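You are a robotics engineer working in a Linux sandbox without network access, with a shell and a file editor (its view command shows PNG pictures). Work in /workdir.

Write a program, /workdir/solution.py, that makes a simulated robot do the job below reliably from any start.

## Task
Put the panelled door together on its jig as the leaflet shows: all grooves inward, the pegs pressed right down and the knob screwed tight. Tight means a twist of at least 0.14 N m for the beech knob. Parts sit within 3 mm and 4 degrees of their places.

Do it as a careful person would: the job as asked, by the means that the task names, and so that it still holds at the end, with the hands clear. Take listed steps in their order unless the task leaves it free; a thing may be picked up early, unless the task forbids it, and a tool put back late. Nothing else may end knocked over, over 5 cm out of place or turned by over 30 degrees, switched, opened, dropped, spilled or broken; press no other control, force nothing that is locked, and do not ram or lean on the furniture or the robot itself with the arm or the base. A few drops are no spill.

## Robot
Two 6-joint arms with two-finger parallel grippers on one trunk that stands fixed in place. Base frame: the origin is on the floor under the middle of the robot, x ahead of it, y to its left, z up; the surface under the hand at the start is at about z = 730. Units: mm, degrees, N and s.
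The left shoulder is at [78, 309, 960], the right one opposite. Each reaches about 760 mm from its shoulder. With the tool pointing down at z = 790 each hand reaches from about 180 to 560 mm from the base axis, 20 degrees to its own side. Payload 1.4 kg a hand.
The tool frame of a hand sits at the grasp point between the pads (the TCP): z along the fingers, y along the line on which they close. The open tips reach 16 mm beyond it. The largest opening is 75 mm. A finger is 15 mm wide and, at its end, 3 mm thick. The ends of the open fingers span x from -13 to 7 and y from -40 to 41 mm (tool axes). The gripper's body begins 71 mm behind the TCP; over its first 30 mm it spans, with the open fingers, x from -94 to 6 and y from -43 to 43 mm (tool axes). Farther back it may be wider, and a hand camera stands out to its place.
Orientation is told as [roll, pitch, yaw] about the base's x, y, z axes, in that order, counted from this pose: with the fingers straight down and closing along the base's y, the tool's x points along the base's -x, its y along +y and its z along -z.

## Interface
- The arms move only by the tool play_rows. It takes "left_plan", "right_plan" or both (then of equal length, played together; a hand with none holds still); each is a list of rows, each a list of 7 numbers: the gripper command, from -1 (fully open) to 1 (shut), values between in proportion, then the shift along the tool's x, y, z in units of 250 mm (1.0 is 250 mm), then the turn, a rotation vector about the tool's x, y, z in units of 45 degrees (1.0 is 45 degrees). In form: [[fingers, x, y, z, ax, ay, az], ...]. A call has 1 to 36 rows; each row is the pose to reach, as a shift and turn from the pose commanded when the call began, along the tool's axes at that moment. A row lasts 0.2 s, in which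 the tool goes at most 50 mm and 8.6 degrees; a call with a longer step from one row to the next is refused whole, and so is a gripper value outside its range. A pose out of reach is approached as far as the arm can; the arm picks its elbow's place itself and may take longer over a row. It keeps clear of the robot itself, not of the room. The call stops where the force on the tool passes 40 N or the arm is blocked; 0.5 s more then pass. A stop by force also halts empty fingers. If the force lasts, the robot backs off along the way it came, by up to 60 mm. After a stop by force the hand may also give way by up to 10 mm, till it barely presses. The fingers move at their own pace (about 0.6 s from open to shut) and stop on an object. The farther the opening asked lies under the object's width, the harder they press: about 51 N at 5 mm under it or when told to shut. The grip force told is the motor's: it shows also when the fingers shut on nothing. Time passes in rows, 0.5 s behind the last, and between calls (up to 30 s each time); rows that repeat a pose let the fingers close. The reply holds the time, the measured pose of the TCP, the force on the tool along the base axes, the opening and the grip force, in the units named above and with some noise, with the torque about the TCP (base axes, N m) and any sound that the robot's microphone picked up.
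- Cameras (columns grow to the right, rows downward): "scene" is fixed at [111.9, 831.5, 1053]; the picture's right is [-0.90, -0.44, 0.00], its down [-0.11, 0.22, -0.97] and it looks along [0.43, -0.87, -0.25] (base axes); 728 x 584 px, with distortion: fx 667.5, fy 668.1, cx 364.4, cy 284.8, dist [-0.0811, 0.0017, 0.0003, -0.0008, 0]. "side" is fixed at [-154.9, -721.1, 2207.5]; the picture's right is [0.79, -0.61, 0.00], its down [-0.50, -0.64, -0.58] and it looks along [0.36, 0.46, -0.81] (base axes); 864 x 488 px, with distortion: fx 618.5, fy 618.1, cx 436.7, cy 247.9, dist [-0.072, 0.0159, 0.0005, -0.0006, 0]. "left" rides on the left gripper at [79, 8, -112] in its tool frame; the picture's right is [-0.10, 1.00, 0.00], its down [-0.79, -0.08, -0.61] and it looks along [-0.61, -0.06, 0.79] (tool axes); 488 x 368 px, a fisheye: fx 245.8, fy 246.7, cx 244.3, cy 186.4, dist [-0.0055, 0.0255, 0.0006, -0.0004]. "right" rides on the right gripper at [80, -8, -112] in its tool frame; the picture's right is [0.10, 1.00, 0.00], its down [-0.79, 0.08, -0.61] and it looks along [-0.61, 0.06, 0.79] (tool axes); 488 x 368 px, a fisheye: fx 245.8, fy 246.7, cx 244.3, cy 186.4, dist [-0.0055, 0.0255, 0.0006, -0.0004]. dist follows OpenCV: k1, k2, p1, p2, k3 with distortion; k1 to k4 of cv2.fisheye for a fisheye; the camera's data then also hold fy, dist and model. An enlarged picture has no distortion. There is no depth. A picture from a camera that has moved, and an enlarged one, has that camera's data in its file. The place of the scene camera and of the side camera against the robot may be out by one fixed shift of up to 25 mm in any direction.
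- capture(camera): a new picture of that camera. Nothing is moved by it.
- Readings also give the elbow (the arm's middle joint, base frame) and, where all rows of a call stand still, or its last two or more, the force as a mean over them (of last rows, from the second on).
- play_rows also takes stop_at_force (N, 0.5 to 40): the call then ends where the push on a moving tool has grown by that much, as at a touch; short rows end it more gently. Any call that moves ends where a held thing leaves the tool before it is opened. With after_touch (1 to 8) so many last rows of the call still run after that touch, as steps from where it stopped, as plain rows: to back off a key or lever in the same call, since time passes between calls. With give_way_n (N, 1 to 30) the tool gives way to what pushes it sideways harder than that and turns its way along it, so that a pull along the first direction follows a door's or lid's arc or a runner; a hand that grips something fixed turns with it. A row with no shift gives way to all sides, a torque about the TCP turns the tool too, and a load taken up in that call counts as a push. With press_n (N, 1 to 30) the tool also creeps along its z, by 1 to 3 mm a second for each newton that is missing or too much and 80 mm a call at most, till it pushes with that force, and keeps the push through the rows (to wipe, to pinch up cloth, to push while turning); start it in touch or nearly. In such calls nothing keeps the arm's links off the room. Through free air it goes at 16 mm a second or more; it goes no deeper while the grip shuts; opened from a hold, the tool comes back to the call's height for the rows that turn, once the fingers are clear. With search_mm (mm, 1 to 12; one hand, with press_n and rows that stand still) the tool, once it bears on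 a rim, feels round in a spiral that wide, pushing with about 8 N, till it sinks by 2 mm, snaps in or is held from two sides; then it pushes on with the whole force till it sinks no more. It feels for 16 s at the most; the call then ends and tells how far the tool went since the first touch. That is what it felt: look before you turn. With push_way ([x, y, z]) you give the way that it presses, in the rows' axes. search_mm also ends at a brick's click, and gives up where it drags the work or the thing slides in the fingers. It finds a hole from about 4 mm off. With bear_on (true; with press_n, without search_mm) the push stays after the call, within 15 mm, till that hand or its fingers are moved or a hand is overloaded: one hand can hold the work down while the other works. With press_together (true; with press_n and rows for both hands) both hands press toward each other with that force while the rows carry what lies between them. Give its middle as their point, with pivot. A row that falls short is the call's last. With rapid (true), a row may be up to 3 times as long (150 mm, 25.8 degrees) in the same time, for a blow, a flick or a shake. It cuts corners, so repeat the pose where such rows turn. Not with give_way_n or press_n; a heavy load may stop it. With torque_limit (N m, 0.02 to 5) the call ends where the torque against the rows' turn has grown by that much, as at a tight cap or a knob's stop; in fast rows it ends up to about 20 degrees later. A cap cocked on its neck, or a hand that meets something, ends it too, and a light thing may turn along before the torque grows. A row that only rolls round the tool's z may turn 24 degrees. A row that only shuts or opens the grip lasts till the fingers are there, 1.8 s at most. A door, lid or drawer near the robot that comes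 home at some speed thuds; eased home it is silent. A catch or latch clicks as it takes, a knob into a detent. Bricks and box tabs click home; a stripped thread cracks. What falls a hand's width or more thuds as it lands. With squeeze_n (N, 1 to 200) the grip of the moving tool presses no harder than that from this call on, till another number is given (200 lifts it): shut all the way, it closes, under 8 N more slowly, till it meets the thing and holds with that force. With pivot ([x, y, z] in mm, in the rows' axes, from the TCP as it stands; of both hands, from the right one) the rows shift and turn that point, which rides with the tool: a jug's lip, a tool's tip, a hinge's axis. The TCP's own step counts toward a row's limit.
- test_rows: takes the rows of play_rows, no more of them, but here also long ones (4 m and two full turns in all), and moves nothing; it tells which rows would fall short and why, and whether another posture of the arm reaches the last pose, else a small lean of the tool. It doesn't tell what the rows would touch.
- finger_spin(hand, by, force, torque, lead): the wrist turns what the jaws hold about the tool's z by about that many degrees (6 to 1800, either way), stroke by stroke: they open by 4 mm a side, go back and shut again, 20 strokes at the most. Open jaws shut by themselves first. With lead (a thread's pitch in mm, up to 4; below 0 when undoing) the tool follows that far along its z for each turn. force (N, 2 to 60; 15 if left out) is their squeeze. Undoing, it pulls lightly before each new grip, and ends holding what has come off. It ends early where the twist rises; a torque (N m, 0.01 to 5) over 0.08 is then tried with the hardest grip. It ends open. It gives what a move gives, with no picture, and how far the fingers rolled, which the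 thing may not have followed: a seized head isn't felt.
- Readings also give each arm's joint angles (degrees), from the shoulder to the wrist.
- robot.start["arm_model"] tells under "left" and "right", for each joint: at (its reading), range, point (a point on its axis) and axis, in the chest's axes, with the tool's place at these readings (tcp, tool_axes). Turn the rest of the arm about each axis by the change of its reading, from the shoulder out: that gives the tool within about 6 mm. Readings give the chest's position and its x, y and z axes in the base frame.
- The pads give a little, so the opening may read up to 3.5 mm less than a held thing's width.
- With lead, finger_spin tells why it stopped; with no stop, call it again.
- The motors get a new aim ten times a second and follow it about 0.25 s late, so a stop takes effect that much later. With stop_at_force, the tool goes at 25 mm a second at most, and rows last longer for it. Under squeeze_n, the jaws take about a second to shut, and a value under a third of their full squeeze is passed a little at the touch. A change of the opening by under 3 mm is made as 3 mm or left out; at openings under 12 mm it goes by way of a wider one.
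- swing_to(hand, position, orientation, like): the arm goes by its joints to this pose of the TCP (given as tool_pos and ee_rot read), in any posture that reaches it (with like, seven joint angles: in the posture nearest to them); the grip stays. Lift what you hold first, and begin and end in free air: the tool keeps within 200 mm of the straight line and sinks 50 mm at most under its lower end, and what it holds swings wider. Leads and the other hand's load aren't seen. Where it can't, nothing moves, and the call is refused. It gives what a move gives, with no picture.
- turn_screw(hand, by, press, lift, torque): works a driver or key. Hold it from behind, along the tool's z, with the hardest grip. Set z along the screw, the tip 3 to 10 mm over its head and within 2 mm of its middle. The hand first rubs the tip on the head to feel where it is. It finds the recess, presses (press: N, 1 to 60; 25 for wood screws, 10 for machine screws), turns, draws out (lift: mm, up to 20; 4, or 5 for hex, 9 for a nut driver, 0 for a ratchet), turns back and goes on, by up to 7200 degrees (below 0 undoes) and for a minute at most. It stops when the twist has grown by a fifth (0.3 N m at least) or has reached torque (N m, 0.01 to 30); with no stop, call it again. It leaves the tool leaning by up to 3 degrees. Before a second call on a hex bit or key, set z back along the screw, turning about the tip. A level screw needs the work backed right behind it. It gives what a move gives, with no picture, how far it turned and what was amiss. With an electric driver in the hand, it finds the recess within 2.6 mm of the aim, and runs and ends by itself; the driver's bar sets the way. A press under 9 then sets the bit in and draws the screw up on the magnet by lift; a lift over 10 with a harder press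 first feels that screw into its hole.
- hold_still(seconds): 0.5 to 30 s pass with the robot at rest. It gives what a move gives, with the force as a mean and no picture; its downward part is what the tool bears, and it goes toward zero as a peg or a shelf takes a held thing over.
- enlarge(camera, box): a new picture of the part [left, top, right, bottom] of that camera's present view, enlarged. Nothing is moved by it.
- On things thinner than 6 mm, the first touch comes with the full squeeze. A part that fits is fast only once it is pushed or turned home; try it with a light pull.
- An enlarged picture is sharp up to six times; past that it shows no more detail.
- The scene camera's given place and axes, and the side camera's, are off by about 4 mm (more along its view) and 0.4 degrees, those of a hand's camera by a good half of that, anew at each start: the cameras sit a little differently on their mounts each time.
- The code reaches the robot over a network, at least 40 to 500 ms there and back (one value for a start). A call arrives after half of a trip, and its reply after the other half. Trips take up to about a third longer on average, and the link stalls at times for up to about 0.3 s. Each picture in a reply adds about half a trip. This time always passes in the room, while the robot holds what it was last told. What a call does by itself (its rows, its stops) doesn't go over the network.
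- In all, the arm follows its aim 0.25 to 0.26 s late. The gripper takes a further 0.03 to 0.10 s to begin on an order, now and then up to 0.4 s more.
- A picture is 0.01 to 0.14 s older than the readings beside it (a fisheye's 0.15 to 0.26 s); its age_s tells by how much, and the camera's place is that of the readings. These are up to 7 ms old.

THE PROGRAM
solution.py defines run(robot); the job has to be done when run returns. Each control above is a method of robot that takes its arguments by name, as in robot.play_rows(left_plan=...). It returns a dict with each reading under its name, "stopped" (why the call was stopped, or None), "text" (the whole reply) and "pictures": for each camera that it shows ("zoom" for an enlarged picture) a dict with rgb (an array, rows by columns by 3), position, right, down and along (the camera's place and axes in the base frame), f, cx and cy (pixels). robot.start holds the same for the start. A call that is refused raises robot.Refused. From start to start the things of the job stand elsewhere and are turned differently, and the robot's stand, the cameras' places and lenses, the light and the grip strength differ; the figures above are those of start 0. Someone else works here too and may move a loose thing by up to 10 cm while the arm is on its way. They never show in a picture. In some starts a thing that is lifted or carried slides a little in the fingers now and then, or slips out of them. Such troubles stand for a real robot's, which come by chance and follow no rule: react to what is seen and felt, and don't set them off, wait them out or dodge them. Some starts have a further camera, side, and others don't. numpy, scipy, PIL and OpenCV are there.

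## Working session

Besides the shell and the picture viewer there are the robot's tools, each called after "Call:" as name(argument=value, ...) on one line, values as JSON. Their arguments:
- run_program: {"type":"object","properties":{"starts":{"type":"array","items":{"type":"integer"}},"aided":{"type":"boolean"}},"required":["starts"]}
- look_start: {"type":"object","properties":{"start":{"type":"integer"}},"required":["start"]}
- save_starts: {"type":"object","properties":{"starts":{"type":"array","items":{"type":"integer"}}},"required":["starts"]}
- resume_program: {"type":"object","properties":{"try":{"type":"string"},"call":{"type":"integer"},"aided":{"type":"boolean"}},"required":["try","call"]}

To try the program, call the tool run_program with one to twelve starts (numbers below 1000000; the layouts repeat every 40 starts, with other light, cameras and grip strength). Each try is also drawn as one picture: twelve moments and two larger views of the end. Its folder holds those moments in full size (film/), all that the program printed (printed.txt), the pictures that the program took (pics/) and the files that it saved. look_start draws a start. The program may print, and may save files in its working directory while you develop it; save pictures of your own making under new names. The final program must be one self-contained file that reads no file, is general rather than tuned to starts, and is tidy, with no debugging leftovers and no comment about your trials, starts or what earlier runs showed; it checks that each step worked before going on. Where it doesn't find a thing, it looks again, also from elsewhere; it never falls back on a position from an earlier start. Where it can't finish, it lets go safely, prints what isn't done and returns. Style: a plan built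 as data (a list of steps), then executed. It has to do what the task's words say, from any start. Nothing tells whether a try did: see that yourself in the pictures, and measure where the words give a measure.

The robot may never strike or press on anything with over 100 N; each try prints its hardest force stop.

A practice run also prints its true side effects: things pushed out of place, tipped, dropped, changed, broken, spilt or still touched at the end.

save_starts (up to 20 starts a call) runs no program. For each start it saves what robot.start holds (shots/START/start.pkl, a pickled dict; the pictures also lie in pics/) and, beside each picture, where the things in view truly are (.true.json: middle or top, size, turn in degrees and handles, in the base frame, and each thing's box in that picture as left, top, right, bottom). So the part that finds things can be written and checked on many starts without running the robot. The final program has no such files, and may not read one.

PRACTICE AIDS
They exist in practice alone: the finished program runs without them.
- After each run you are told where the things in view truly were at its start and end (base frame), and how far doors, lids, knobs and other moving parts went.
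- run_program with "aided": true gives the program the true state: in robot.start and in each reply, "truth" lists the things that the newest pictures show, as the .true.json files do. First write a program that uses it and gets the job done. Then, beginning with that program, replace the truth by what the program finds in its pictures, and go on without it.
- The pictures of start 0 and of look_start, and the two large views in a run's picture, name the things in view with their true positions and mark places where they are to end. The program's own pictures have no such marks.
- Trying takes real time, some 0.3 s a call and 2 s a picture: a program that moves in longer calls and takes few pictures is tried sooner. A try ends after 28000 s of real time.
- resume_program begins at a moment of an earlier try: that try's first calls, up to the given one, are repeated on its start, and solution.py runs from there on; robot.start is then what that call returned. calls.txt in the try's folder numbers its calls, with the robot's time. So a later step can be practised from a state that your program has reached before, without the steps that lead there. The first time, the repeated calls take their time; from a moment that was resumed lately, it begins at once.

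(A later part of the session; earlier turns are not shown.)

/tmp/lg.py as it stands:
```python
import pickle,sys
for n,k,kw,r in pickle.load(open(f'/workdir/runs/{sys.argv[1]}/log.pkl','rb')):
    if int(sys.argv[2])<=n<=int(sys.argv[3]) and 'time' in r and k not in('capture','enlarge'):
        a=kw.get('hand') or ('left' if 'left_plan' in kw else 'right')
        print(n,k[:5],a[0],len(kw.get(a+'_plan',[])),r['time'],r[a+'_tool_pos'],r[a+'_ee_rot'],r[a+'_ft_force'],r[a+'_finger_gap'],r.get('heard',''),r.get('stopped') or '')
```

```bash
cd /workdir; cat runs/029_start8/trace.txt | cut -c1-200
```

```text
[542 0s] > pick peg left off0 tilt0
[546 1104s]  look l (-124.4 -203.6 69.3|0.0 -0.3 45.0) corr [-0.2  1.4 -0.2] p:22/1.00/1.0 F(-127.9 -205.1 2.0|0.0 0.0 0.0) [-0.1  0.7  0.3] 29.7
[551 1119s] < pick True
[552 1119s]  look l (-128.1 -203.4 60.1|0.4 0.5 45.1) corr [ 0.1  0.5 -3.5] j:64/0.73/0.5 p:8/1.00/1.0 L(-128.7 -203.9 27.3|0.3 0.5 45.1) [-1.7  2.4  0.6] 8.8
[554 1122s]  look l (-92.1 -120.8 66.2|0.6 0.3 14.7) corr [-1.2 -0.6  0.2] j:72/0.76/0.5 p:11/1.00/1.0 L(-92.7 -120.8 33.3|0.6 -0.1 14.8) [ 0.7 -0.5 -0.7] 8.8
[555 1124s]   tap aim [ -90.4 -120.7   12. ] got [ -89.7 -123.1   17.3] [-0.2, 0.8, 2.0]
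[557 1124s]  look l (-88.7 -122.1 51.9|-0.6 -0.0 14.8) corr [-0.2  0.2  1.3] p:23/1.00/1.0 L(-89.5 -122.6 19.7|-0.5 -0.6 14.9) [-0.2  0.8  2. ] 8.8
[559 1129s]   tap aim [ -90.8 -137.2   13. ] got [ -90.1 -138.9   13. ] [0.7, -0.4, 0.9]
[571 1148s]  look l (-88.3 -140.6 54.3|-0.2 0.8 15.3) corr [ 0.8  0.3 -1. ] j:96/0.74/0.5 p:32/1.00/1.0 F(-90.4 -138.2 4.3|0.0 0.0 0.0) [ 1.5 -0.2  0. ] 29.7
[571 1148s] TROUBLE the peg is not right down
[571 1148s] SNAP 
```

```bash
cd /workdir; ls dev dev/src; wc -l dev/src/*; python3 /tmp/lg.py 029_start8 545 572
```

```text
dev:
__pycache__
ba.pkl
ba.py
bak
build.sh
cal0.py
core.py
dbg.py
ed.py
harness.py
kin.py
kin0.py
sheet.py
src
vis0.py

dev/src:
1_geometry.py
2_shapes.py
3_vision.py
4_filter.py
5_arm.py
6_grasp.py
7_job.py
8_plan.py
  130 dev/src/1_geometry.py
  109 dev/src/2_shapes.py
  290 dev/src/3_vision.py
  347 dev/src/4_filter.py
  270 dev/src/5_arm.py
  116 dev/src/6_grasp.py
  315 dev/src/7_job.py
   21 dev/src/8_plan.py
 1598 total
545 play_ l 6 1103.8 [304.7, -161.1, 825.3] [-3.2, -0.7, 44.7] [-0.1, 0.7, 0.3] 29.7  
547 play_ l 16 1108.0 [301.3, -160.6, 795.2] [-2.5, -0.4, 44.8] [-0.7, 0.5, -0.2] 29.7  
548 play_ l 11 1110.8 [302.1, -164.1, 802.2] [-3.3, -0.2, 44.6] [-0.7, 1.5, -0.2] 29.7  
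549 play_ l 11 1113.6 [301.7, -160.9, 792.4] [-2.7, -0.6, 44.7] [0.6, -1.7, 0.0] 29.7  
550 play_ l 2 1115.5 [303.3, -161.1, 793.5] [-3.0, -0.4, 44.9] [0.6, -1.8, -0.4] 8.8  
551 play_ l 7 1118.7 [300.3, -160.2, 819.6] [-2.3, -0.5, 44.8] [-1.7, 2.4, 0.6] 8.8  
553 play_ l 12 1121.9 [339.4, -76.0, 820.9] [-1.1, -2.1, 14.5] [0.7, -0.5, -0.7] 8.8  
555 play_ l 8 1124.5 [343.4, -77.0, 804.9] [-2.5, -1.9, 14.8] [-0.2, 0.8, 2.0] 8.8  
558 play_ l 4 1126.9 [342.5, -74.9, 814.7] [-1.5, -1.3, 14.8] [-2.2, 0.9, 0.3] 8.8  
559 play_ l 8 1129.4 [342.9, -93.2, 799.0] [-2.2, -1.4, 14.8] [0.7, -0.4, 0.9] 8.8  
560 play_ l 14 1132.9 [344.0, -94.8, 791.0] [-1.5, -1.3, 14.6] [-0.6, -0.5, 0.9] 8.8  
561 play_ l 6 1134.8 [344.8, -93.6, 789.4] [-1.9, -1.7, 15.3] [0.6, -1.4, 4.1] 8.8  
562 play_ l 6 1136.6 [344.3, -93.9, 788.4] [-1.7, -1.9, 15.1] [1.2, -1.2, 8.2] 8.8  
563 play_ l 6 1138.4 [344.3, -93.1, 787.6] [-1.6, -1.5, 14.9] [0.2, -0.6, 11.8] 8.8  
564 play_ l 6 1140.1 [343.4, -93.4, 787.1] [-1.5, -1.4, 15.0] [1.0, -0.2, 13.6] 8.8  
565 play_ l 6 1141.9 [343.6, -93.2, 786.7] [-1.3, -1.4, 15.1] [1.5, -0.8, 16.7] 8.8  
566 play_ l 6 1143.7 [343.4, -92.9, 785.7] [-1.3, -1.4, 15.2] [1.1, -0.3, 19.2] 8.8  
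567 play_ l 5 1145.2 [342.5, -94.5, 790.0] [-1.8, -1.3, 14.9] [-1.6, 1.3, 1.4] 8.8  
568 play_ l 2 1146.4 [343.5, -97.2, 790.2] [-2.6, -1.3, 14.9] [0.8, -0.1, 0.5] 29.7  
569 play_ l 8 1148.5 [342.2, -96.0, 809.3] [-2.0, -1.0, 14.9] [1.5, -0.2, 0.0] 29.7  
```

```bash
cd /workdir; cat dev/src/1_*.py dev/src/2_*.py
```

```text
"""Assemble the panelled door on its jig.

All places are told in the frame of the jig board: origin in the middle of its top, x toward the
fence, z up; units are mm, degrees and N. The hand cameras fit models of the parts to the edges in
their pictures. One Kalman filter keeps the parts' poses and the arms' errors together, so every
look also calibrates the arm that took it. PLAN, at the end, lists the leaflet's steps.
"""
import itertools
import math

import cv2
import numpy as np

# ------------------------------------------------------------------ geometry and kinematics

RAD = math.pi / 180
TOOL_DOWN = np.diag([-1.0, 1.0, -1.0, 1.0])
JOINT_LIMITS = np.array([[-148, 173], [-88, 118], [2, 175], [-88, 88], [2, 178], [-118, 118]], float)
JOINT_HOME = np.array([0, 0, 90, 90, 90, 0], float)


def pose(place=(0, 0, 0), turn=(0, 0, 0)):
    """The 4 x 4 pose with this place and rotation vector."""
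    T = np.eye(4)
    T[:3, :3] = cv2.Rodrigues(np.asarray(turn, float) * RAD)[0]
    T[:3, 3] = place
    return T


def flat(x, y, yaw=0.0, z=0.0):
    return pose((x, y, z), (0, 0, yaw))


def inv(T):
    out = np.eye(4)
    out[:3, :3] = T[:3, :3].T
    out[:3, 3] = -T[:3, :3].T @ T[:3, 3]
    return out


def apply(T, points):
    return np.asarray(points, float) @ T[:3, :3].T + T[:3, 3]


def moved(T, x=0.0, y=0.0, z=0.0):
    out = T.copy()
    out[:3, 3] += (x, y, z)
    return out


def turn_of(T):
    return cv2.Rodrigues(np.ascontiguousarray(T[:3, :3]))[0].ravel() / RAD


def yaw_of(T):
    return math.atan2(T[1, 0] - T[0, 1], T[0, 0] + T[1, 1]) / RAD


def tilt_of(T):
    return math.acos(np.clip(T[2, 2], -1, 1)) / RAD


def wrap(angle, period=360.0):
    return (angle + period / 2) % period - period / 2


def unit(v):
    return v / (np.linalg.norm(v, axis=-1, keepdims=True) + 1e-12)


def adjoint(T):
    """Maps a small motion of frame T in its own axes (mm, degrees) to a twist about the origin."""
    R = T[:3, :3]
    out = np.zeros((6, 6))
    out[:3, :3] = R
    out[:3, 3:] = np.cross(T[:3, 3], R.T).T * RAD
    out[3:, 3:] = R * RAD
    return out


def from_reading(place, angles):
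    roll, pitch, yaw = angles
    return flat(place[0], place[1], yaw, place[2]) @ pose(turn=(0, pitch, 0)) @ pose(turn=(roll, 0, 0)) @ TOOL_DOWN


def to_reading(T):
    R = T @ TOOL_DOWN
    angles = math.atan2(R[2, 1], R[2, 2]), -math.asin(R[2, 0]), math.atan2(R[1, 0], R[0, 0])
    return T[:3, 3].tolist(), [a / RAD for a in angles]


def chain(side, q):
    """Tool pose, joint points and joint axes of an arm (side 1 is the left one) in the base frame."""
    points = np.array([[60, 0, 960], [80, 0, 960], [80, 0, 1224], [325, 0, 1284], [325, 0, 1210], [325, 0, 1210]], float)
    axes = np.array([[0, 0, -side], [0, 1, 0], [0, 1, 0], [0, 1, 0], [side, 0, 0], [0, 0, side]], float)
    T = pose((0, 300 * side, 0))
    for i in range(6):
        step = pose(turn=axes[i] * (q[i] - JOINT_HOME[i]))
        step[:3, 3] = points[i] - step[:3, :3] @ points[i]
        points[i], axes[i] = apply(T, points[i]), T[:3, :3] @ axes[i]
        T = T @ step
    return T @ moved(TOOL_DOWN, 281, 0, 1043.7), points, axes


def forward(side, q):
    return chain(side, q)[0]


def inverse(side, T):
    """Joint angles for a tool pose in the base frame, or None beyond the arm's length."""
    x, z = T[:3, 0], T[:3, 2]
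    wrist = T[:3, 3] - 166.3 * z - 44 * x - (60, 300 * side, 960)
    swing = math.atan2(wrist[1], wrist[0])
    out = np.array([math.cos(swing), math.sin(swing), 0])
    across = np.array([-out[1], out[0], 0])
    lean, pitch = math.asin(max(-1, min(1, z @ across))), math.atan2(-(z @ out), -z[2])
    r, h = math.hypot(wrist[0], wrist[1]) + 74 * math.sin(pitch) - 20, wrist[2] + 74 * math.cos(pitch)
    upper, fore = 264, math.hypot(245, 60)
    cosine = (r * r + h * h - upper ** 2 - fore ** 2) / (2 * upper * fore)
    if abs(cosine) > 1:
        return None
    bend = math.acos(cosine)
    shoulder = math.atan2(r, h) - math.atan2(fore * math.sin(bend), upper + fore * math.cos(bend))
    elbow = bend + math.atan2(60, 245)
    x0 = -out * math.cos(pitch) + (0, 0, math.sin(pitch))
    y0 = (across - z * math.sin(lean)) / math.cos(lean)
    roll = math.atan2(x @ y0, x @ x0)
    return np.array([-side * swing, shoulder, elbow, pitch - shoulder - elbow + math.pi,
                     math.pi / 2 + side * lean, -side * roll]) / RAD


# ------------------------------------------------------------------ the parts and the gripper

DARK, SIDE, TOP, UNSURE = 0, 1, 2, -9    # how light a face looks


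def ring(radius, z, count=16, x=0.0, y=0.0):
    a = np.arange(count) * 2 * math.pi / count
    return np.c_[x + radius * np.cos(a), y + radius * np.sin(a), np.full(count, float(z))]


class Shape:
    """A union of boxes (x0, x1, y0, y1, z0, z1, tone of the sides, tone of the top), long along x.

    Holes are (x, y, z, radius). A turned part also has a profile of (radius, z) and a tone.
    """

    def __init__(self, boxes, holes=(), profile=(), tone=TOP, period=180, step=4.0):
        table = np.array(boxes, float)
        self.boxes, self.tones = table[:, :6].reshape(-1, 3, 2), table[:, 6:].astype(int)
        self.bounds = np.stack([self.boxes[:, :, 0].min(0), self.boxes[:, :, 1].max(0)], 1)
        self.length, self.width, self.height = self.bounds[:, 1] - self.bounds[:, 0]
        self.holes, self.tone, self.period, self.round = holes, tone, 15 if profile else period, bool(profile)
        self.skin = np.concatenate([ring(r, z, 48) for r, z in profile]) if profile else None
        self.weight = 6e-6 * np.diff(self.boxes).prod(1).sum()
        self.edges, self.edge_ways = self.sample_edges(step)

    def contains(self, points):
        p = points[:, None, :]
        return ((p > self.boxes[:, :, 0]) & (p < self.boxes[:, :, 1])).all(2).any(1)

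    def sample_edges(self, step):
        """Points on the outer edges of the union, with the direction of each edge."""
        points, ways = [], []
        for box, axis in itertools.product(self.boxes, range(3)):
            a, b = (axis + 1) % 3, (axis + 2) % 3
            count = max(1, int((box[axis, 1] - box[axis, 0]) / step))
            for i, j in itertools.product((0, 1), repeat=2):
                p = np.zeros((count, 3))
                p[:, axis] = np.linspace(*box[axis], 2 * count + 1)[1::2]
                p[:, a], p[:, b] = box[a, i], box[b, j]
                around = [0.1 * (s * np.eye(3)[a] + t * np.eye(3)[b]) for s in (-1, 1) for t in (-1, 1)]
                p = p[sum(self.contains(p + d).astype(int) for d in around) == 1]
                points.append(p)
                ways.append(np.tile(np.eye(3)[axis], (len(p), 1)))
        return np.concatenate(points), np.concatenate(ways)


def block(x, y, z0, z1, side=SIDE, top=TOP):
    """A box; a single number for x or y is a half width."""
    x, y = ((-v, v) if np.isscalar(v) else sorted(v) for v in (x, y))
    return (*x, *y, z0, z1, side, top)


def grooved(length, width, core, top=19.7):
    return [block(length, width, 0, 6.4, top=UNSURE), block(length, core, 6.4, 13.5, UNSURE), block(length, width, 13.5, top)]


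def stile(groove_side):
    boxes = grooved(160, 19, (12 * groove_side, -19 * groove_side), 20)
    boxes += [block((150.5 * end, 160 * end), 19, 6.4, 13.5) for end in (-1, 1)]
    if groove_side < 0:
        boxes.append(block((STUD - 3, STUD + 3), 3, 20, 32, UNSURE, UNSURE))
    return Shape(boxes, [(x, 3 * groove_side, 20, 5.2) for x in (-PEG_Y, PEG_Y)], period=360)


def muntin(length):
    return Shape(grooved(length, 14.85, 8.3, 19.5) + [block(length + 5, 8.3, 7.8, 12.35)], step=3)


def panel(length):
    return Shape([block(length - 6.2, 21.6, 0, 7.8, UNSURE), block(length, 27.73, 7.8, 12.4),
                  block(length - 12, 16, 12.4, 18, TOP)])


STUD, PEG_Y, PEG_HOME, TENON_END = 26.0, 138.0, 3.0, 89.7
PEG_RACK = [(-128, -205 - 38 * i) for i in range(4)]
SHAPES = {
    "board": Shape([block(173, 400, -20, 0, TOP, DARK)], step=10),
    "jig": Shape([block((89, 100), 174, 0, 11.8), block((55, 89), (160.7, 174), 0, 11.8),
                  block((55, 89), (-160.7, -174), 0, 11.8), block((-142, -114), (-333.3, -191), 0, 14.4)]),
    "pedestal": Shape([block((-70, 163), 432, 790, 853, UNSURE, UNSURE)], step=500),
    "hinge stile": stile(1),
    "knob stile": stile(-1),
    "end rail": Shape(grooved(61.85, 19.95, (-19.95, 13)) + [block(TENON_END, (-9.6, 13.6), 7.8, 12.35)],
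                      [(x, 2, 12.35, 5.9) for x in (-78.1, 78.1)], period=360),
    "middle rail": Shape(grooved(61.85, 17.9, 11) + [block(TENON_END, 11.6, 7.8, 12.35)]),
    "long muntin": muntin(63.7),
    "short muntin": muntin(37.7),
    "long panel": panel(68.63),
    "short panel": panel(42.66),
    "peg": Shape([block(5, 5, 0, 34, UNSURE, UNSURE)], profile=[(3.85, 0), (5, 1.6), (5, 32.4), (3.85, 34)], tone=DARK),
    "knob": Shape([block(15, 15, 0, 30, UNSURE, UNSURE)],
                  profile=[(12.5, 13), (14.9, 17), (14.9, 22), (12.5, 26.5), (8, 29), (2, 30)]),
}

# Cross-sections of a finger from its tip back: tool z, the span in tool x, the thickness.
FINGER = np.array([[16, -2, 7, 2.5], [8, -10, 7, 4.5], [0, -18, 7, 6], [-19, -35, 7, 10.5],
                   [-35, -55, 7, 17], [-45, -90, 8, 25], [-52, -94, 8, 28], [-60, -94, 8, 28]])
TIP = 16.0
# The two outlines of an open finger that meet at its tip, as the hand's camera sees them.
FINGER_OUTLINES = [((-7, 37.3, 10), (-24, 37.9, -7)), ((7, 40, 13), (7, 43.1, -4))]


def finger_corners(gap, sign):
    """The four corners of each cross-section of one finger, in the tool frame."""
    return np.array([[(x, sign * (gap / 2 + y), z) for x in (back, front) for y in (0, thick)]
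                     for z, back, front, thick in FINGER])
```

```bash
cd /workdir; cat dev/src/7_*.py dev/src/8_*.py
```

```text
# ------------------------------------------------------------------ the job

KIT = ["knob stile", "middle rail", "end rail", "end rail", "long muntin", "short muntin",
       "long panel", "long panel", "short panel", "short panel", "knob"]
GRIP_FORCE, LIGHT_GRIP = 40, 6
# Ever stronger efforts to slide a part that sticks: how far the aim leads it, and by how many mm and degrees it is wagged.
WAGS = [(10, 0, 0), (12, 2, 0.5), (14, 3, 1.5), (16, 4, 2), (18, 5, 3), (22, 6, 3)]
# Where a peg or the knob is tapped down, around the seat as it was seen, till it drops in.
TAPS = np.r_[np.zeros((3, 3)), ring(1.2, 0, 5), ring(2.3, 0, 8)]


class Job:
    def __init__(self, robot):
        self.robot, self.world = robot, World()
        self.arms = [Arm(robot, self.world, name) for name in ("left", "right")]

    def use(self, arm):
        """Give this arm the board for itself."""
        for other in self.arms:
            other.idle = other is not arm
            if other.idle:
                other.park()
        return arm

    def inspect(self, point, distance=200, yaws=(0, 90, -90), details=()):
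        """Look at a point with whichever hand sees it best."""
        point = np.asarray(point, float)
        options = [(*arm.viewpoint(point, distance, yaws), arm) for arm in self.arms]
        _, T, arm = min(options, key=lambda option: option[0])
        if T is None:
            raise Trouble("no hand can see that place")
        self.use(arm).travel(T)
        return arm, arm.look(*details)

    def find_jig(self):
        world = self.world
        views = {name: View(picture) for name, picture in self.robot.start["pictures"].items()}
        for arm in self.arms:
            views[arm.name].hide_gripper(arm.mount.T, arm.gap)
        world.find_board(views.values())
        hinge = world.add_thing("hinge stile", flat(69, 0, 90), 1)
        hinge.goal, hinge.fixed = hinge.T, True
        for arm in self.arms:
            look = [views[arm.name]]
            for y in (100, 0, 200, None):
                if world.first_fit(arm, look):
                    break
                T = None if y is None else arm.viewpoint(np.array([30, y * arm.side, 0]), 370, (0, 45, -45))[1]
                if T is None:
                    raise Trouble("the jig was not found")
                self.use(arm).travel(T)
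                look = arm.shoot()
        for kind in KIT:
            world.add_thing(kind, np.eye(4), 0).lost = True
        for x, y in PEG_RACK:
            world.add_thing("peg", flat(x, y, 0, 2), 0.7)

    def search(self, near=(0, 300)):
        """Look over the board, from that place outward, till every part is found."""
        spots = sorted(((0, y) for y in (305, 100, -100, -305)), key=lambda spot: abs(spot[1] - near[1]))
        views = []
        for (x, y), distance, yaws in [(spot, 325, (90, -90, 0)) for spot in spots] + [(spot, 270, (0, 45, -45)) for spot in spots]:
            if not any(thing.lost for thing in self.world.things):
                return
            arm, _ = self.inspect((x, y, 10), distance, yaws)
            views += arm.views
            self.world.find_lost(views[-2:])
        missing = [thing.kind for thing in self.world.things if thing.lost]
        if missing:
            raise Trouble("not found: " + ", ".join(missing))


    # -- taking and laying down

    def pick(self, grasp):
        """Take a thing with this grasp and lift it clear. Tells whether it is in the hand."""
        arm, thing, world = self.use(grasp.arm), grasp.thing, self.world
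        _, planned, lean = grasp.pick_cost(arm.obstacles(thing))
        turn, back = inv(thing.T) @ planned, grasp.rise * planned[:3, :3] @ (0, -math.tan(lean * RAD), 1)
        arm.set_gap(grasp.gap)
        arm.travel(moved(grasp.tool(planned, lean), *back))
        fit = arm.look()[thing]
        if thing.lost or fit.poor or np.abs(thing.T @ turn - planned)[:2].dot((40, 40, 0, 1)).max() > 8:
            return False
        tool = grasp.tool(thing.T @ turn, lean)
        arm.settle(tool, 1.2, lead=arm.line(arm.pose(), moved(tool, *(0.1 * back)), 6))
        arm.set_gap(0, squeeze_n=GRIP_FORCE)
        if not -4.5 < arm.gap - grasp.width < 2:
            arm.set_gap(grasp.gap)
            arm.slide(moved(tool, *back))
            world.disturb(thing, 5)
            return False
        world.attach(thing, arm, turn)
        off, across = inv(grasp.hold @ thing.T), grasp.hold[:3, 1]    # the pads centre the thing and square it
        off = pose(off[:3, 3] - across * (off[:3, 3] @ across), across * (turn_of(off) @ across))
        thing.T, arm.load = inv(off @ grasp.hold), thing
        world.blur(thing.index, np.multiply((0.4, 0.4, 0.3, 0.6, 0.6, 0.5), 1 + abs(lean) / 3))
        arm.slide(moved(tool, *back))
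        return True

    def check_load(self, grasp, *details):
        """Look how the thing sits in the fingers."""
        arm, load, world = grasp.arm, grasp.thing, self.world
        if arm.gap < grasp.width - 5:
            arm.load, load.hand, load.lost = None, None, True
            raise Trouble(f"the {load.kind} slipped out of the fingers")
        arm.views = arm.shoot(details)
        before, results = world.save(), []
        for spread in (1, 4, 8):
            world.blur(load.index, grasp.slip * spread)
            fit = world.take_in(arm, arm.views)[load]
            if fit.share > 0.8 and fit.worst > 0.5 or fit.count < 25 and spread == 1:
                return
            results.append((spread / 50 - fit.share, world.save()))
            world.restore(before)
        world.restore(cheapest(results)[1])

    def bring(self, grasp, T, height=2.0):
        """Carry the load to rest this high over T."""
        arm = grasp.arm
        arm.travel(arm.holding(moved(T, z=height + 8)))
        self.check_load(grasp)
        arm.settle(arm.holding(moved(T, z=height)), tries=1)
        self.check_load(grasp)

    def release(self, grasp, room=20.0):
        """Let go of the load, which lies on something, draw the hand up and look at it."""
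        arm, thing = grasp.arm, grasp.thing
        arm.play([arm.q - SETTLING_BIAS] * 2)
        T = thing.pose()
        arm.set_gap(min(75, grasp.width + room), squeeze_n=200)
        arm.load = None
        self.world.put(thing, flat(T[0, 3], T[1, 3], yaw_of(T)), np.multiply(1.5, LYING))
        arm.slide(moved(arm.pose(), z=grasp.rise), 4)
        return arm.look()[thing]

    def put_down(self, grasp, T):
        arm = grasp.arm
        T = grasp.strain([T], arm.obstacles(), grasp.gap)[1][0]
        self.bring(grasp, T)
        arm.play(arm.shaken(arm.aim(arm.holding(T), (0, 0, -2))))
        self.release(grasp)

    def take(self, thing, stations):
        """Get the thing into a hand that can bring it through the stations. Gives the grasp, and the stations turned to suit."""
        for _ in range(6):
            if thing.lost:
                self.search(thing.T[:2, 3])
            cost, grasp, via = plan_grasp(self.arms, thing, stations)
            if cost == math.inf:
                raise Trouble(f"no hand can take the {thing.kind} to its place")
            if self.pick(grasp):
                self.check_load(grasp)
                if via is None:
                    return grasp, grasp.work_cost(stations, grasp.arm.obstacles())[1]
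                self.put_down(grasp, via)
        raise Trouble(f"the {thing.kind} could not be taken")

    # -- sliding parts together

    def stir(self, mm):
        """The parts of the door may have shifted."""
        for thing in self.world.things:
            if thing.goal is not None and thing.hand is None:
                self.world.disturb(thing, mm)

    def feed(self, grasp, start, end, beyond):
        """Slide the load along the board from start to end, wagging it where it sticks. Tells whether it got there.

        The grip is light, so the load stays flat however the soft wrist gives. The aim may lie so far beyond the end.
        """
        arm, load, hold = grasp.arm, grasp.thing, inv(grasp.thing.T)
        arm.play(arm.shaken(arm.aim(start @ hold, (0, 0, -2.5))))
        if not grasp.round:
            arm.set_gap(0, squeeze_n=LIGHT_GRIP)
        stalls, trim, origin = 0, 0.0, (start @ hold)[0, 3]

        def aim(x, lead, y=0.0, yaw=0.0):
            return arm.aim(moved(start, x + 0.5 * lead, y + trim) @ flat(0, 0, yaw) @ hold, (0.1 * lead, 0, -2))

        while stalls < len(WAGS):
            (lead, sway, turn), was, x = WAGS[stalls], load.pose()[0, 3], arm.pose()[0, 3] - origin
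            lead = min(lead + 12 * (x > 15 and not stalls), end[0, 3] + beyond + 2 * stalls - was)
            phases = np.arange(16 if stalls else 6 + lead // 3) * math.pi / 4
            rows = [aim(x, lead * min(1, (k + 1) / (3 + lead / 4)), sway * math.sin(a), -turn * math.cos(a)) for k, a in enumerate(phases)]
            arm.play(arm.trembling(rows + [aim(x, lead)]))
            self.stir(0.4)
            self.check_load(grasp)
            if load.pose()[0, 3] > end[0, 3] - (1.0 if beyond > 5 else 4.0):
                return True
            stalls = 0 if load.pose()[0, 3] > was + 3 else stalls + 1
            trim = np.clip(trim + 0.6 * (start[1, 3] - load.pose()[1, 3]), -3, 3)
        return False

    def nudge(self, thing, goal):
        """Push a lying thing on along x with shut fingers; the push ends short of the goal rather than beyond it."""
        _, arm, touch = plan_push(self.arms, thing, thing.T[1, 3], goal)
        if arm is None:
            raise Trouble(f"no hand can push the {thing.kind}")
        touch, behind = moved(touch, arm.play_of_tip - thing.T[0, 3]), moved(touch, -6)
        self.use(arm).set_gap(0, squeeze_n=200)
        arm.travel(moved(behind, z=22))
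        arm.look()
        arm.settle(behind, tries=1, lead=arm.line(arm.pose(), moved(behind, z=3), 6))
        tip = inv(touch) @ (*touch[:2, 3], 10, 1)
        x, aim = thing.T[0, 3] - 3, goal[0, 3] - 1.5
        for _ in range(6):
            arm.play(arm.trembling(arm.line(arm.pose(), moved(touch, aim), 2.5) + [arm.aim(moved(touch, aim))] * 3, 1.0))
            x = max(x, (arm.pose() @ tip)[0] - touch[0, 3])
            if x > goal[0, 3] - 0.6:
                break
            aim += min(0.8 * (goal[0, 3] - x), 3)
        self.world.put(thing, moved(thing.T, max(0, x - thing.T[0, 3])), np.multiply(1.5, LYING))
        self.stir(0.3)
        back = moved(arm.pose(), -6)
        arm.follow(arm.line(arm.pose(), back, 2) + arm.line(back, moved(back, -4, 0, 24), 6))
        arm.look()
        arm.play_of_tip = np.clip(arm.play_of_tip + 0.7 * (x - thing.T[0, 3]), -1, 3)

    def choose(self, kind, goal, stations):
        """The part that is meant for this goal: of those not yet used, the easiest to bring there."""
        free = [t for t in self.world.things if t.kind == kind and t.goal is None]
        thing = min(free, key=lambda t: plan_grasp(self.arms, t, stations)[0]) if len(free) > 1 else free[0]
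        thing.goal = goal
        return thing

    def slide_in(self, kind, goal, entry, let_go):
        """Slide a part in along x from entry. It is let go at let_go, and pushed on with the fingertips if that is short."""
        goal = flat(*goal)
        stations = [moved(goal, x - goal[0, 3]) for x in (entry, let_go)]
        thing = self.choose(kind, goal, stations)
        grasp, (start, end) = self.take(thing, stations)
        self.bring(grasp, start)
        held_home = let_go == goal[0, 3]
        if not self.feed(grasp, start, end, 8 if held_home else 1):
            raise Trouble(f"the {kind} sticks")
        self.release(grasp, 20 if held_home else 9)
        thing.fixed = True
        for _ in range(4):
            if thing.T[0, 3] < goal[0, 3] - 1.3:
                self.nudge(thing, goal)

    # -- pegs and knob

    def part(self, kind):
        return next(thing for thing in self.world.things if thing.kind == kind)

    def set_in(self, kind, stile, spot, mouth, depth):
        """Take a peg or the knob and tap it down on its seat, a spot on a stile, till it drops in by about that depth.

        A touch beside the seat tells its height in the fingers, and each landing corrects the next aim.
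        Gives the grasp, and the tool's pose as a function of the load's height.
        """
        def seat(z, yaw=0.0):
            return flat(*apply(stile.T, (*spot, 0))[:2], yaw, z)

        stations = [seat(mouth + 14), seat(14)]
        thing = self.choose(kind, stations[1], stations)
        grasp, (over, _) = self.take(thing, stations)
        arm, trim, top = grasp.arm, np.zeros(3), stile.shape.holes[0][2]
        beside = np.array([0, -np.sign(spot[0]) * (12 + 0.6 * grasp.width), 0])

        def tool(z):
            return arm.holding(seat(z, yaw_of(over)))

        def tap(aside, high, low):
            arm.tap(*(moved(tool(z), *(aside + trim)) for z in (high, low)))
            miss = seat(0)[:2, 3] + aside[:2] - thing.pose()[:2, 3]
            trim[:2] = (trim[:2] + 0.6 * miss).clip(-4, 4)

        for k, aside in enumerate(np.tile(TAPS, (2, 1))):
            if k % 8 == 0:
                arm.travel(moved(tool(mouth + 14), *beside))
                self.stir(0.5)
                self.check_load(grasp)
                tap(beside, top + 12, top - 8)
                self.world.blur(thing.index, (0.3, 0, 1.5, 0, 0, 0))
                self.world.rests_at(thing, top - 0.5)
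                self.check_load(grasp, seat(top)[:3, 3] + beside / 2)
                arm.slide(moved(tool(mouth + 10), *beside))
            tap(aside, mouth + 12, mouth - depth)
            if thing.pose()[2, 3] < mouth - depth / 2:
                return grasp, tool
        raise Trouble(f"the {kind} does not find its seat")

    def press_peg(self, stile, hole):
        stile = self.part(stile)
        x, y, mouth, _ = stile.shape.holes[hole]
        grasp, tool = self.set_in("peg", stile, (x, y), mouth, 7)
        arm, peg, snapped = grasp.arm, grasp.thing, False
        closing = stile.kind == "knob stile"    # a push toward the fence keeps that stile's joints closed
        for push, radius in ((4, 0), (10, 3), (16, 6), (24, 6)):
            heights = np.linspace(peg.pose()[2, 3] - 2, PEG_HOME - 1 - push / 4, 12)
            path = ring(radius, 0, 12, closing * push) * np.minimum(np.arange(1, 13) / 3, 1)[:, None]
            arm.follow([arm.aim(moved(tool(z), *p)) for z, p in zip(heights, path)])
            snapped = "snap" in arm.reply.get("heard", "")
            if not PEG_HOME + 6 < peg.pose()[2, 3] < mouth - 4:
                break
        if peg.pose()[2, 3] > PEG_HOME + 6:
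            raise Trouble("the peg does not go down")
        for force in (4, 8, 12, 15, 18, 21):
            arm.play(arm.trembling([arm.aim(tool(PEG_HOME), (closing, 0, -force))] * 5))
            if snapped:
                break
            snapped = "snap" in arm.reply.get("heard", "")
        arm.play(arm.trembling([arm.aim(tool(peg.pose()[2, 3] + 1), (0, 0, -force * k)) for k in (0.6, 0.3, 0, 0)]))
        arm.set_gap(grasp.gap)
        arm.load = None
        self.world.put(peg, flat(*apply(stile.T, (x, y, 0))[:2], 0, PEG_HOME), (0.2, 0.2, 3, 0, 0, 0))
        arm.slide(moved(arm.pose(), z=grasp.rise), 4)
        arm.look(peg.T[:3, 3] + (0, 0, 30))
        peg.fixed = True
        if not snapped and peg.T[2, 3] > PEG_HOME + 1:
            raise Trouble("the peg is not right down")


# ------------------------------------------------------------------ the plan

# Each step: what it does, the method, and the method's arguments. Goals are (x, y, yaw) on the board.
PLAN = [
    ("middle rail", Job.slide_in, dict(kind="middle rail", goal=(-11.5, 26, 0), entry=-43, let_go=-11.5)),
    ("right end rail", Job.slide_in, dict(kind="end rail", goal=(-11.5, -140, 0), entry=-43, let_go=-11.5)),
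    ("left end rail", Job.slide_in, dict(kind="end rail", goal=(-11.5, 140, 180), entry=-43, let_go=-11.5)),
    ("first short panel", Job.slide_in, dict(kind="short panel", goal=(27, 82, 90), entry=-106, let_go=9)),
    ("first long panel", Job.slide_in, dict(kind="long panel", goal=(27, -56, 90), entry=-106, let_go=9)),
    ("short muntin", Job.slide_in, dict(kind="short muntin", goal=(-11.5, 82, 90), entry=-93, let_go=-30)),
    ("long muntin", Job.slide_in, dict(kind="long muntin", goal=(-11.5, -56, 90), entry=-93, let_go=-30)),
    ("second short panel", Job.slide_in, dict(kind="short panel", goal=(-50, 82, 90), entry=-106, let_go=-68)),
    ("second long panel", Job.slide_in, dict(kind="long panel", goal=(-50, -56, 90), entry=-106, let_go=-68)),
    ("knob stile", Job.slide_in, dict(kind="knob stile", goal=(-92.5, 0, 90), entry=-124, let_go=-92.5)),
    ("right peg of the knob stile", Job.press_peg, dict(stile="knob stile", hole=0)),
    ("left peg of the knob stile", Job.press_peg, dict(stile="knob stile", hole=1)),
    ("left peg of the hinge stile", Job.press_peg, dict(stile="hinge stile", hole=1)),
    ("right peg of the hinge stile", Job.press_peg, dict(stile="hinge stile", hole=0)),
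]
```

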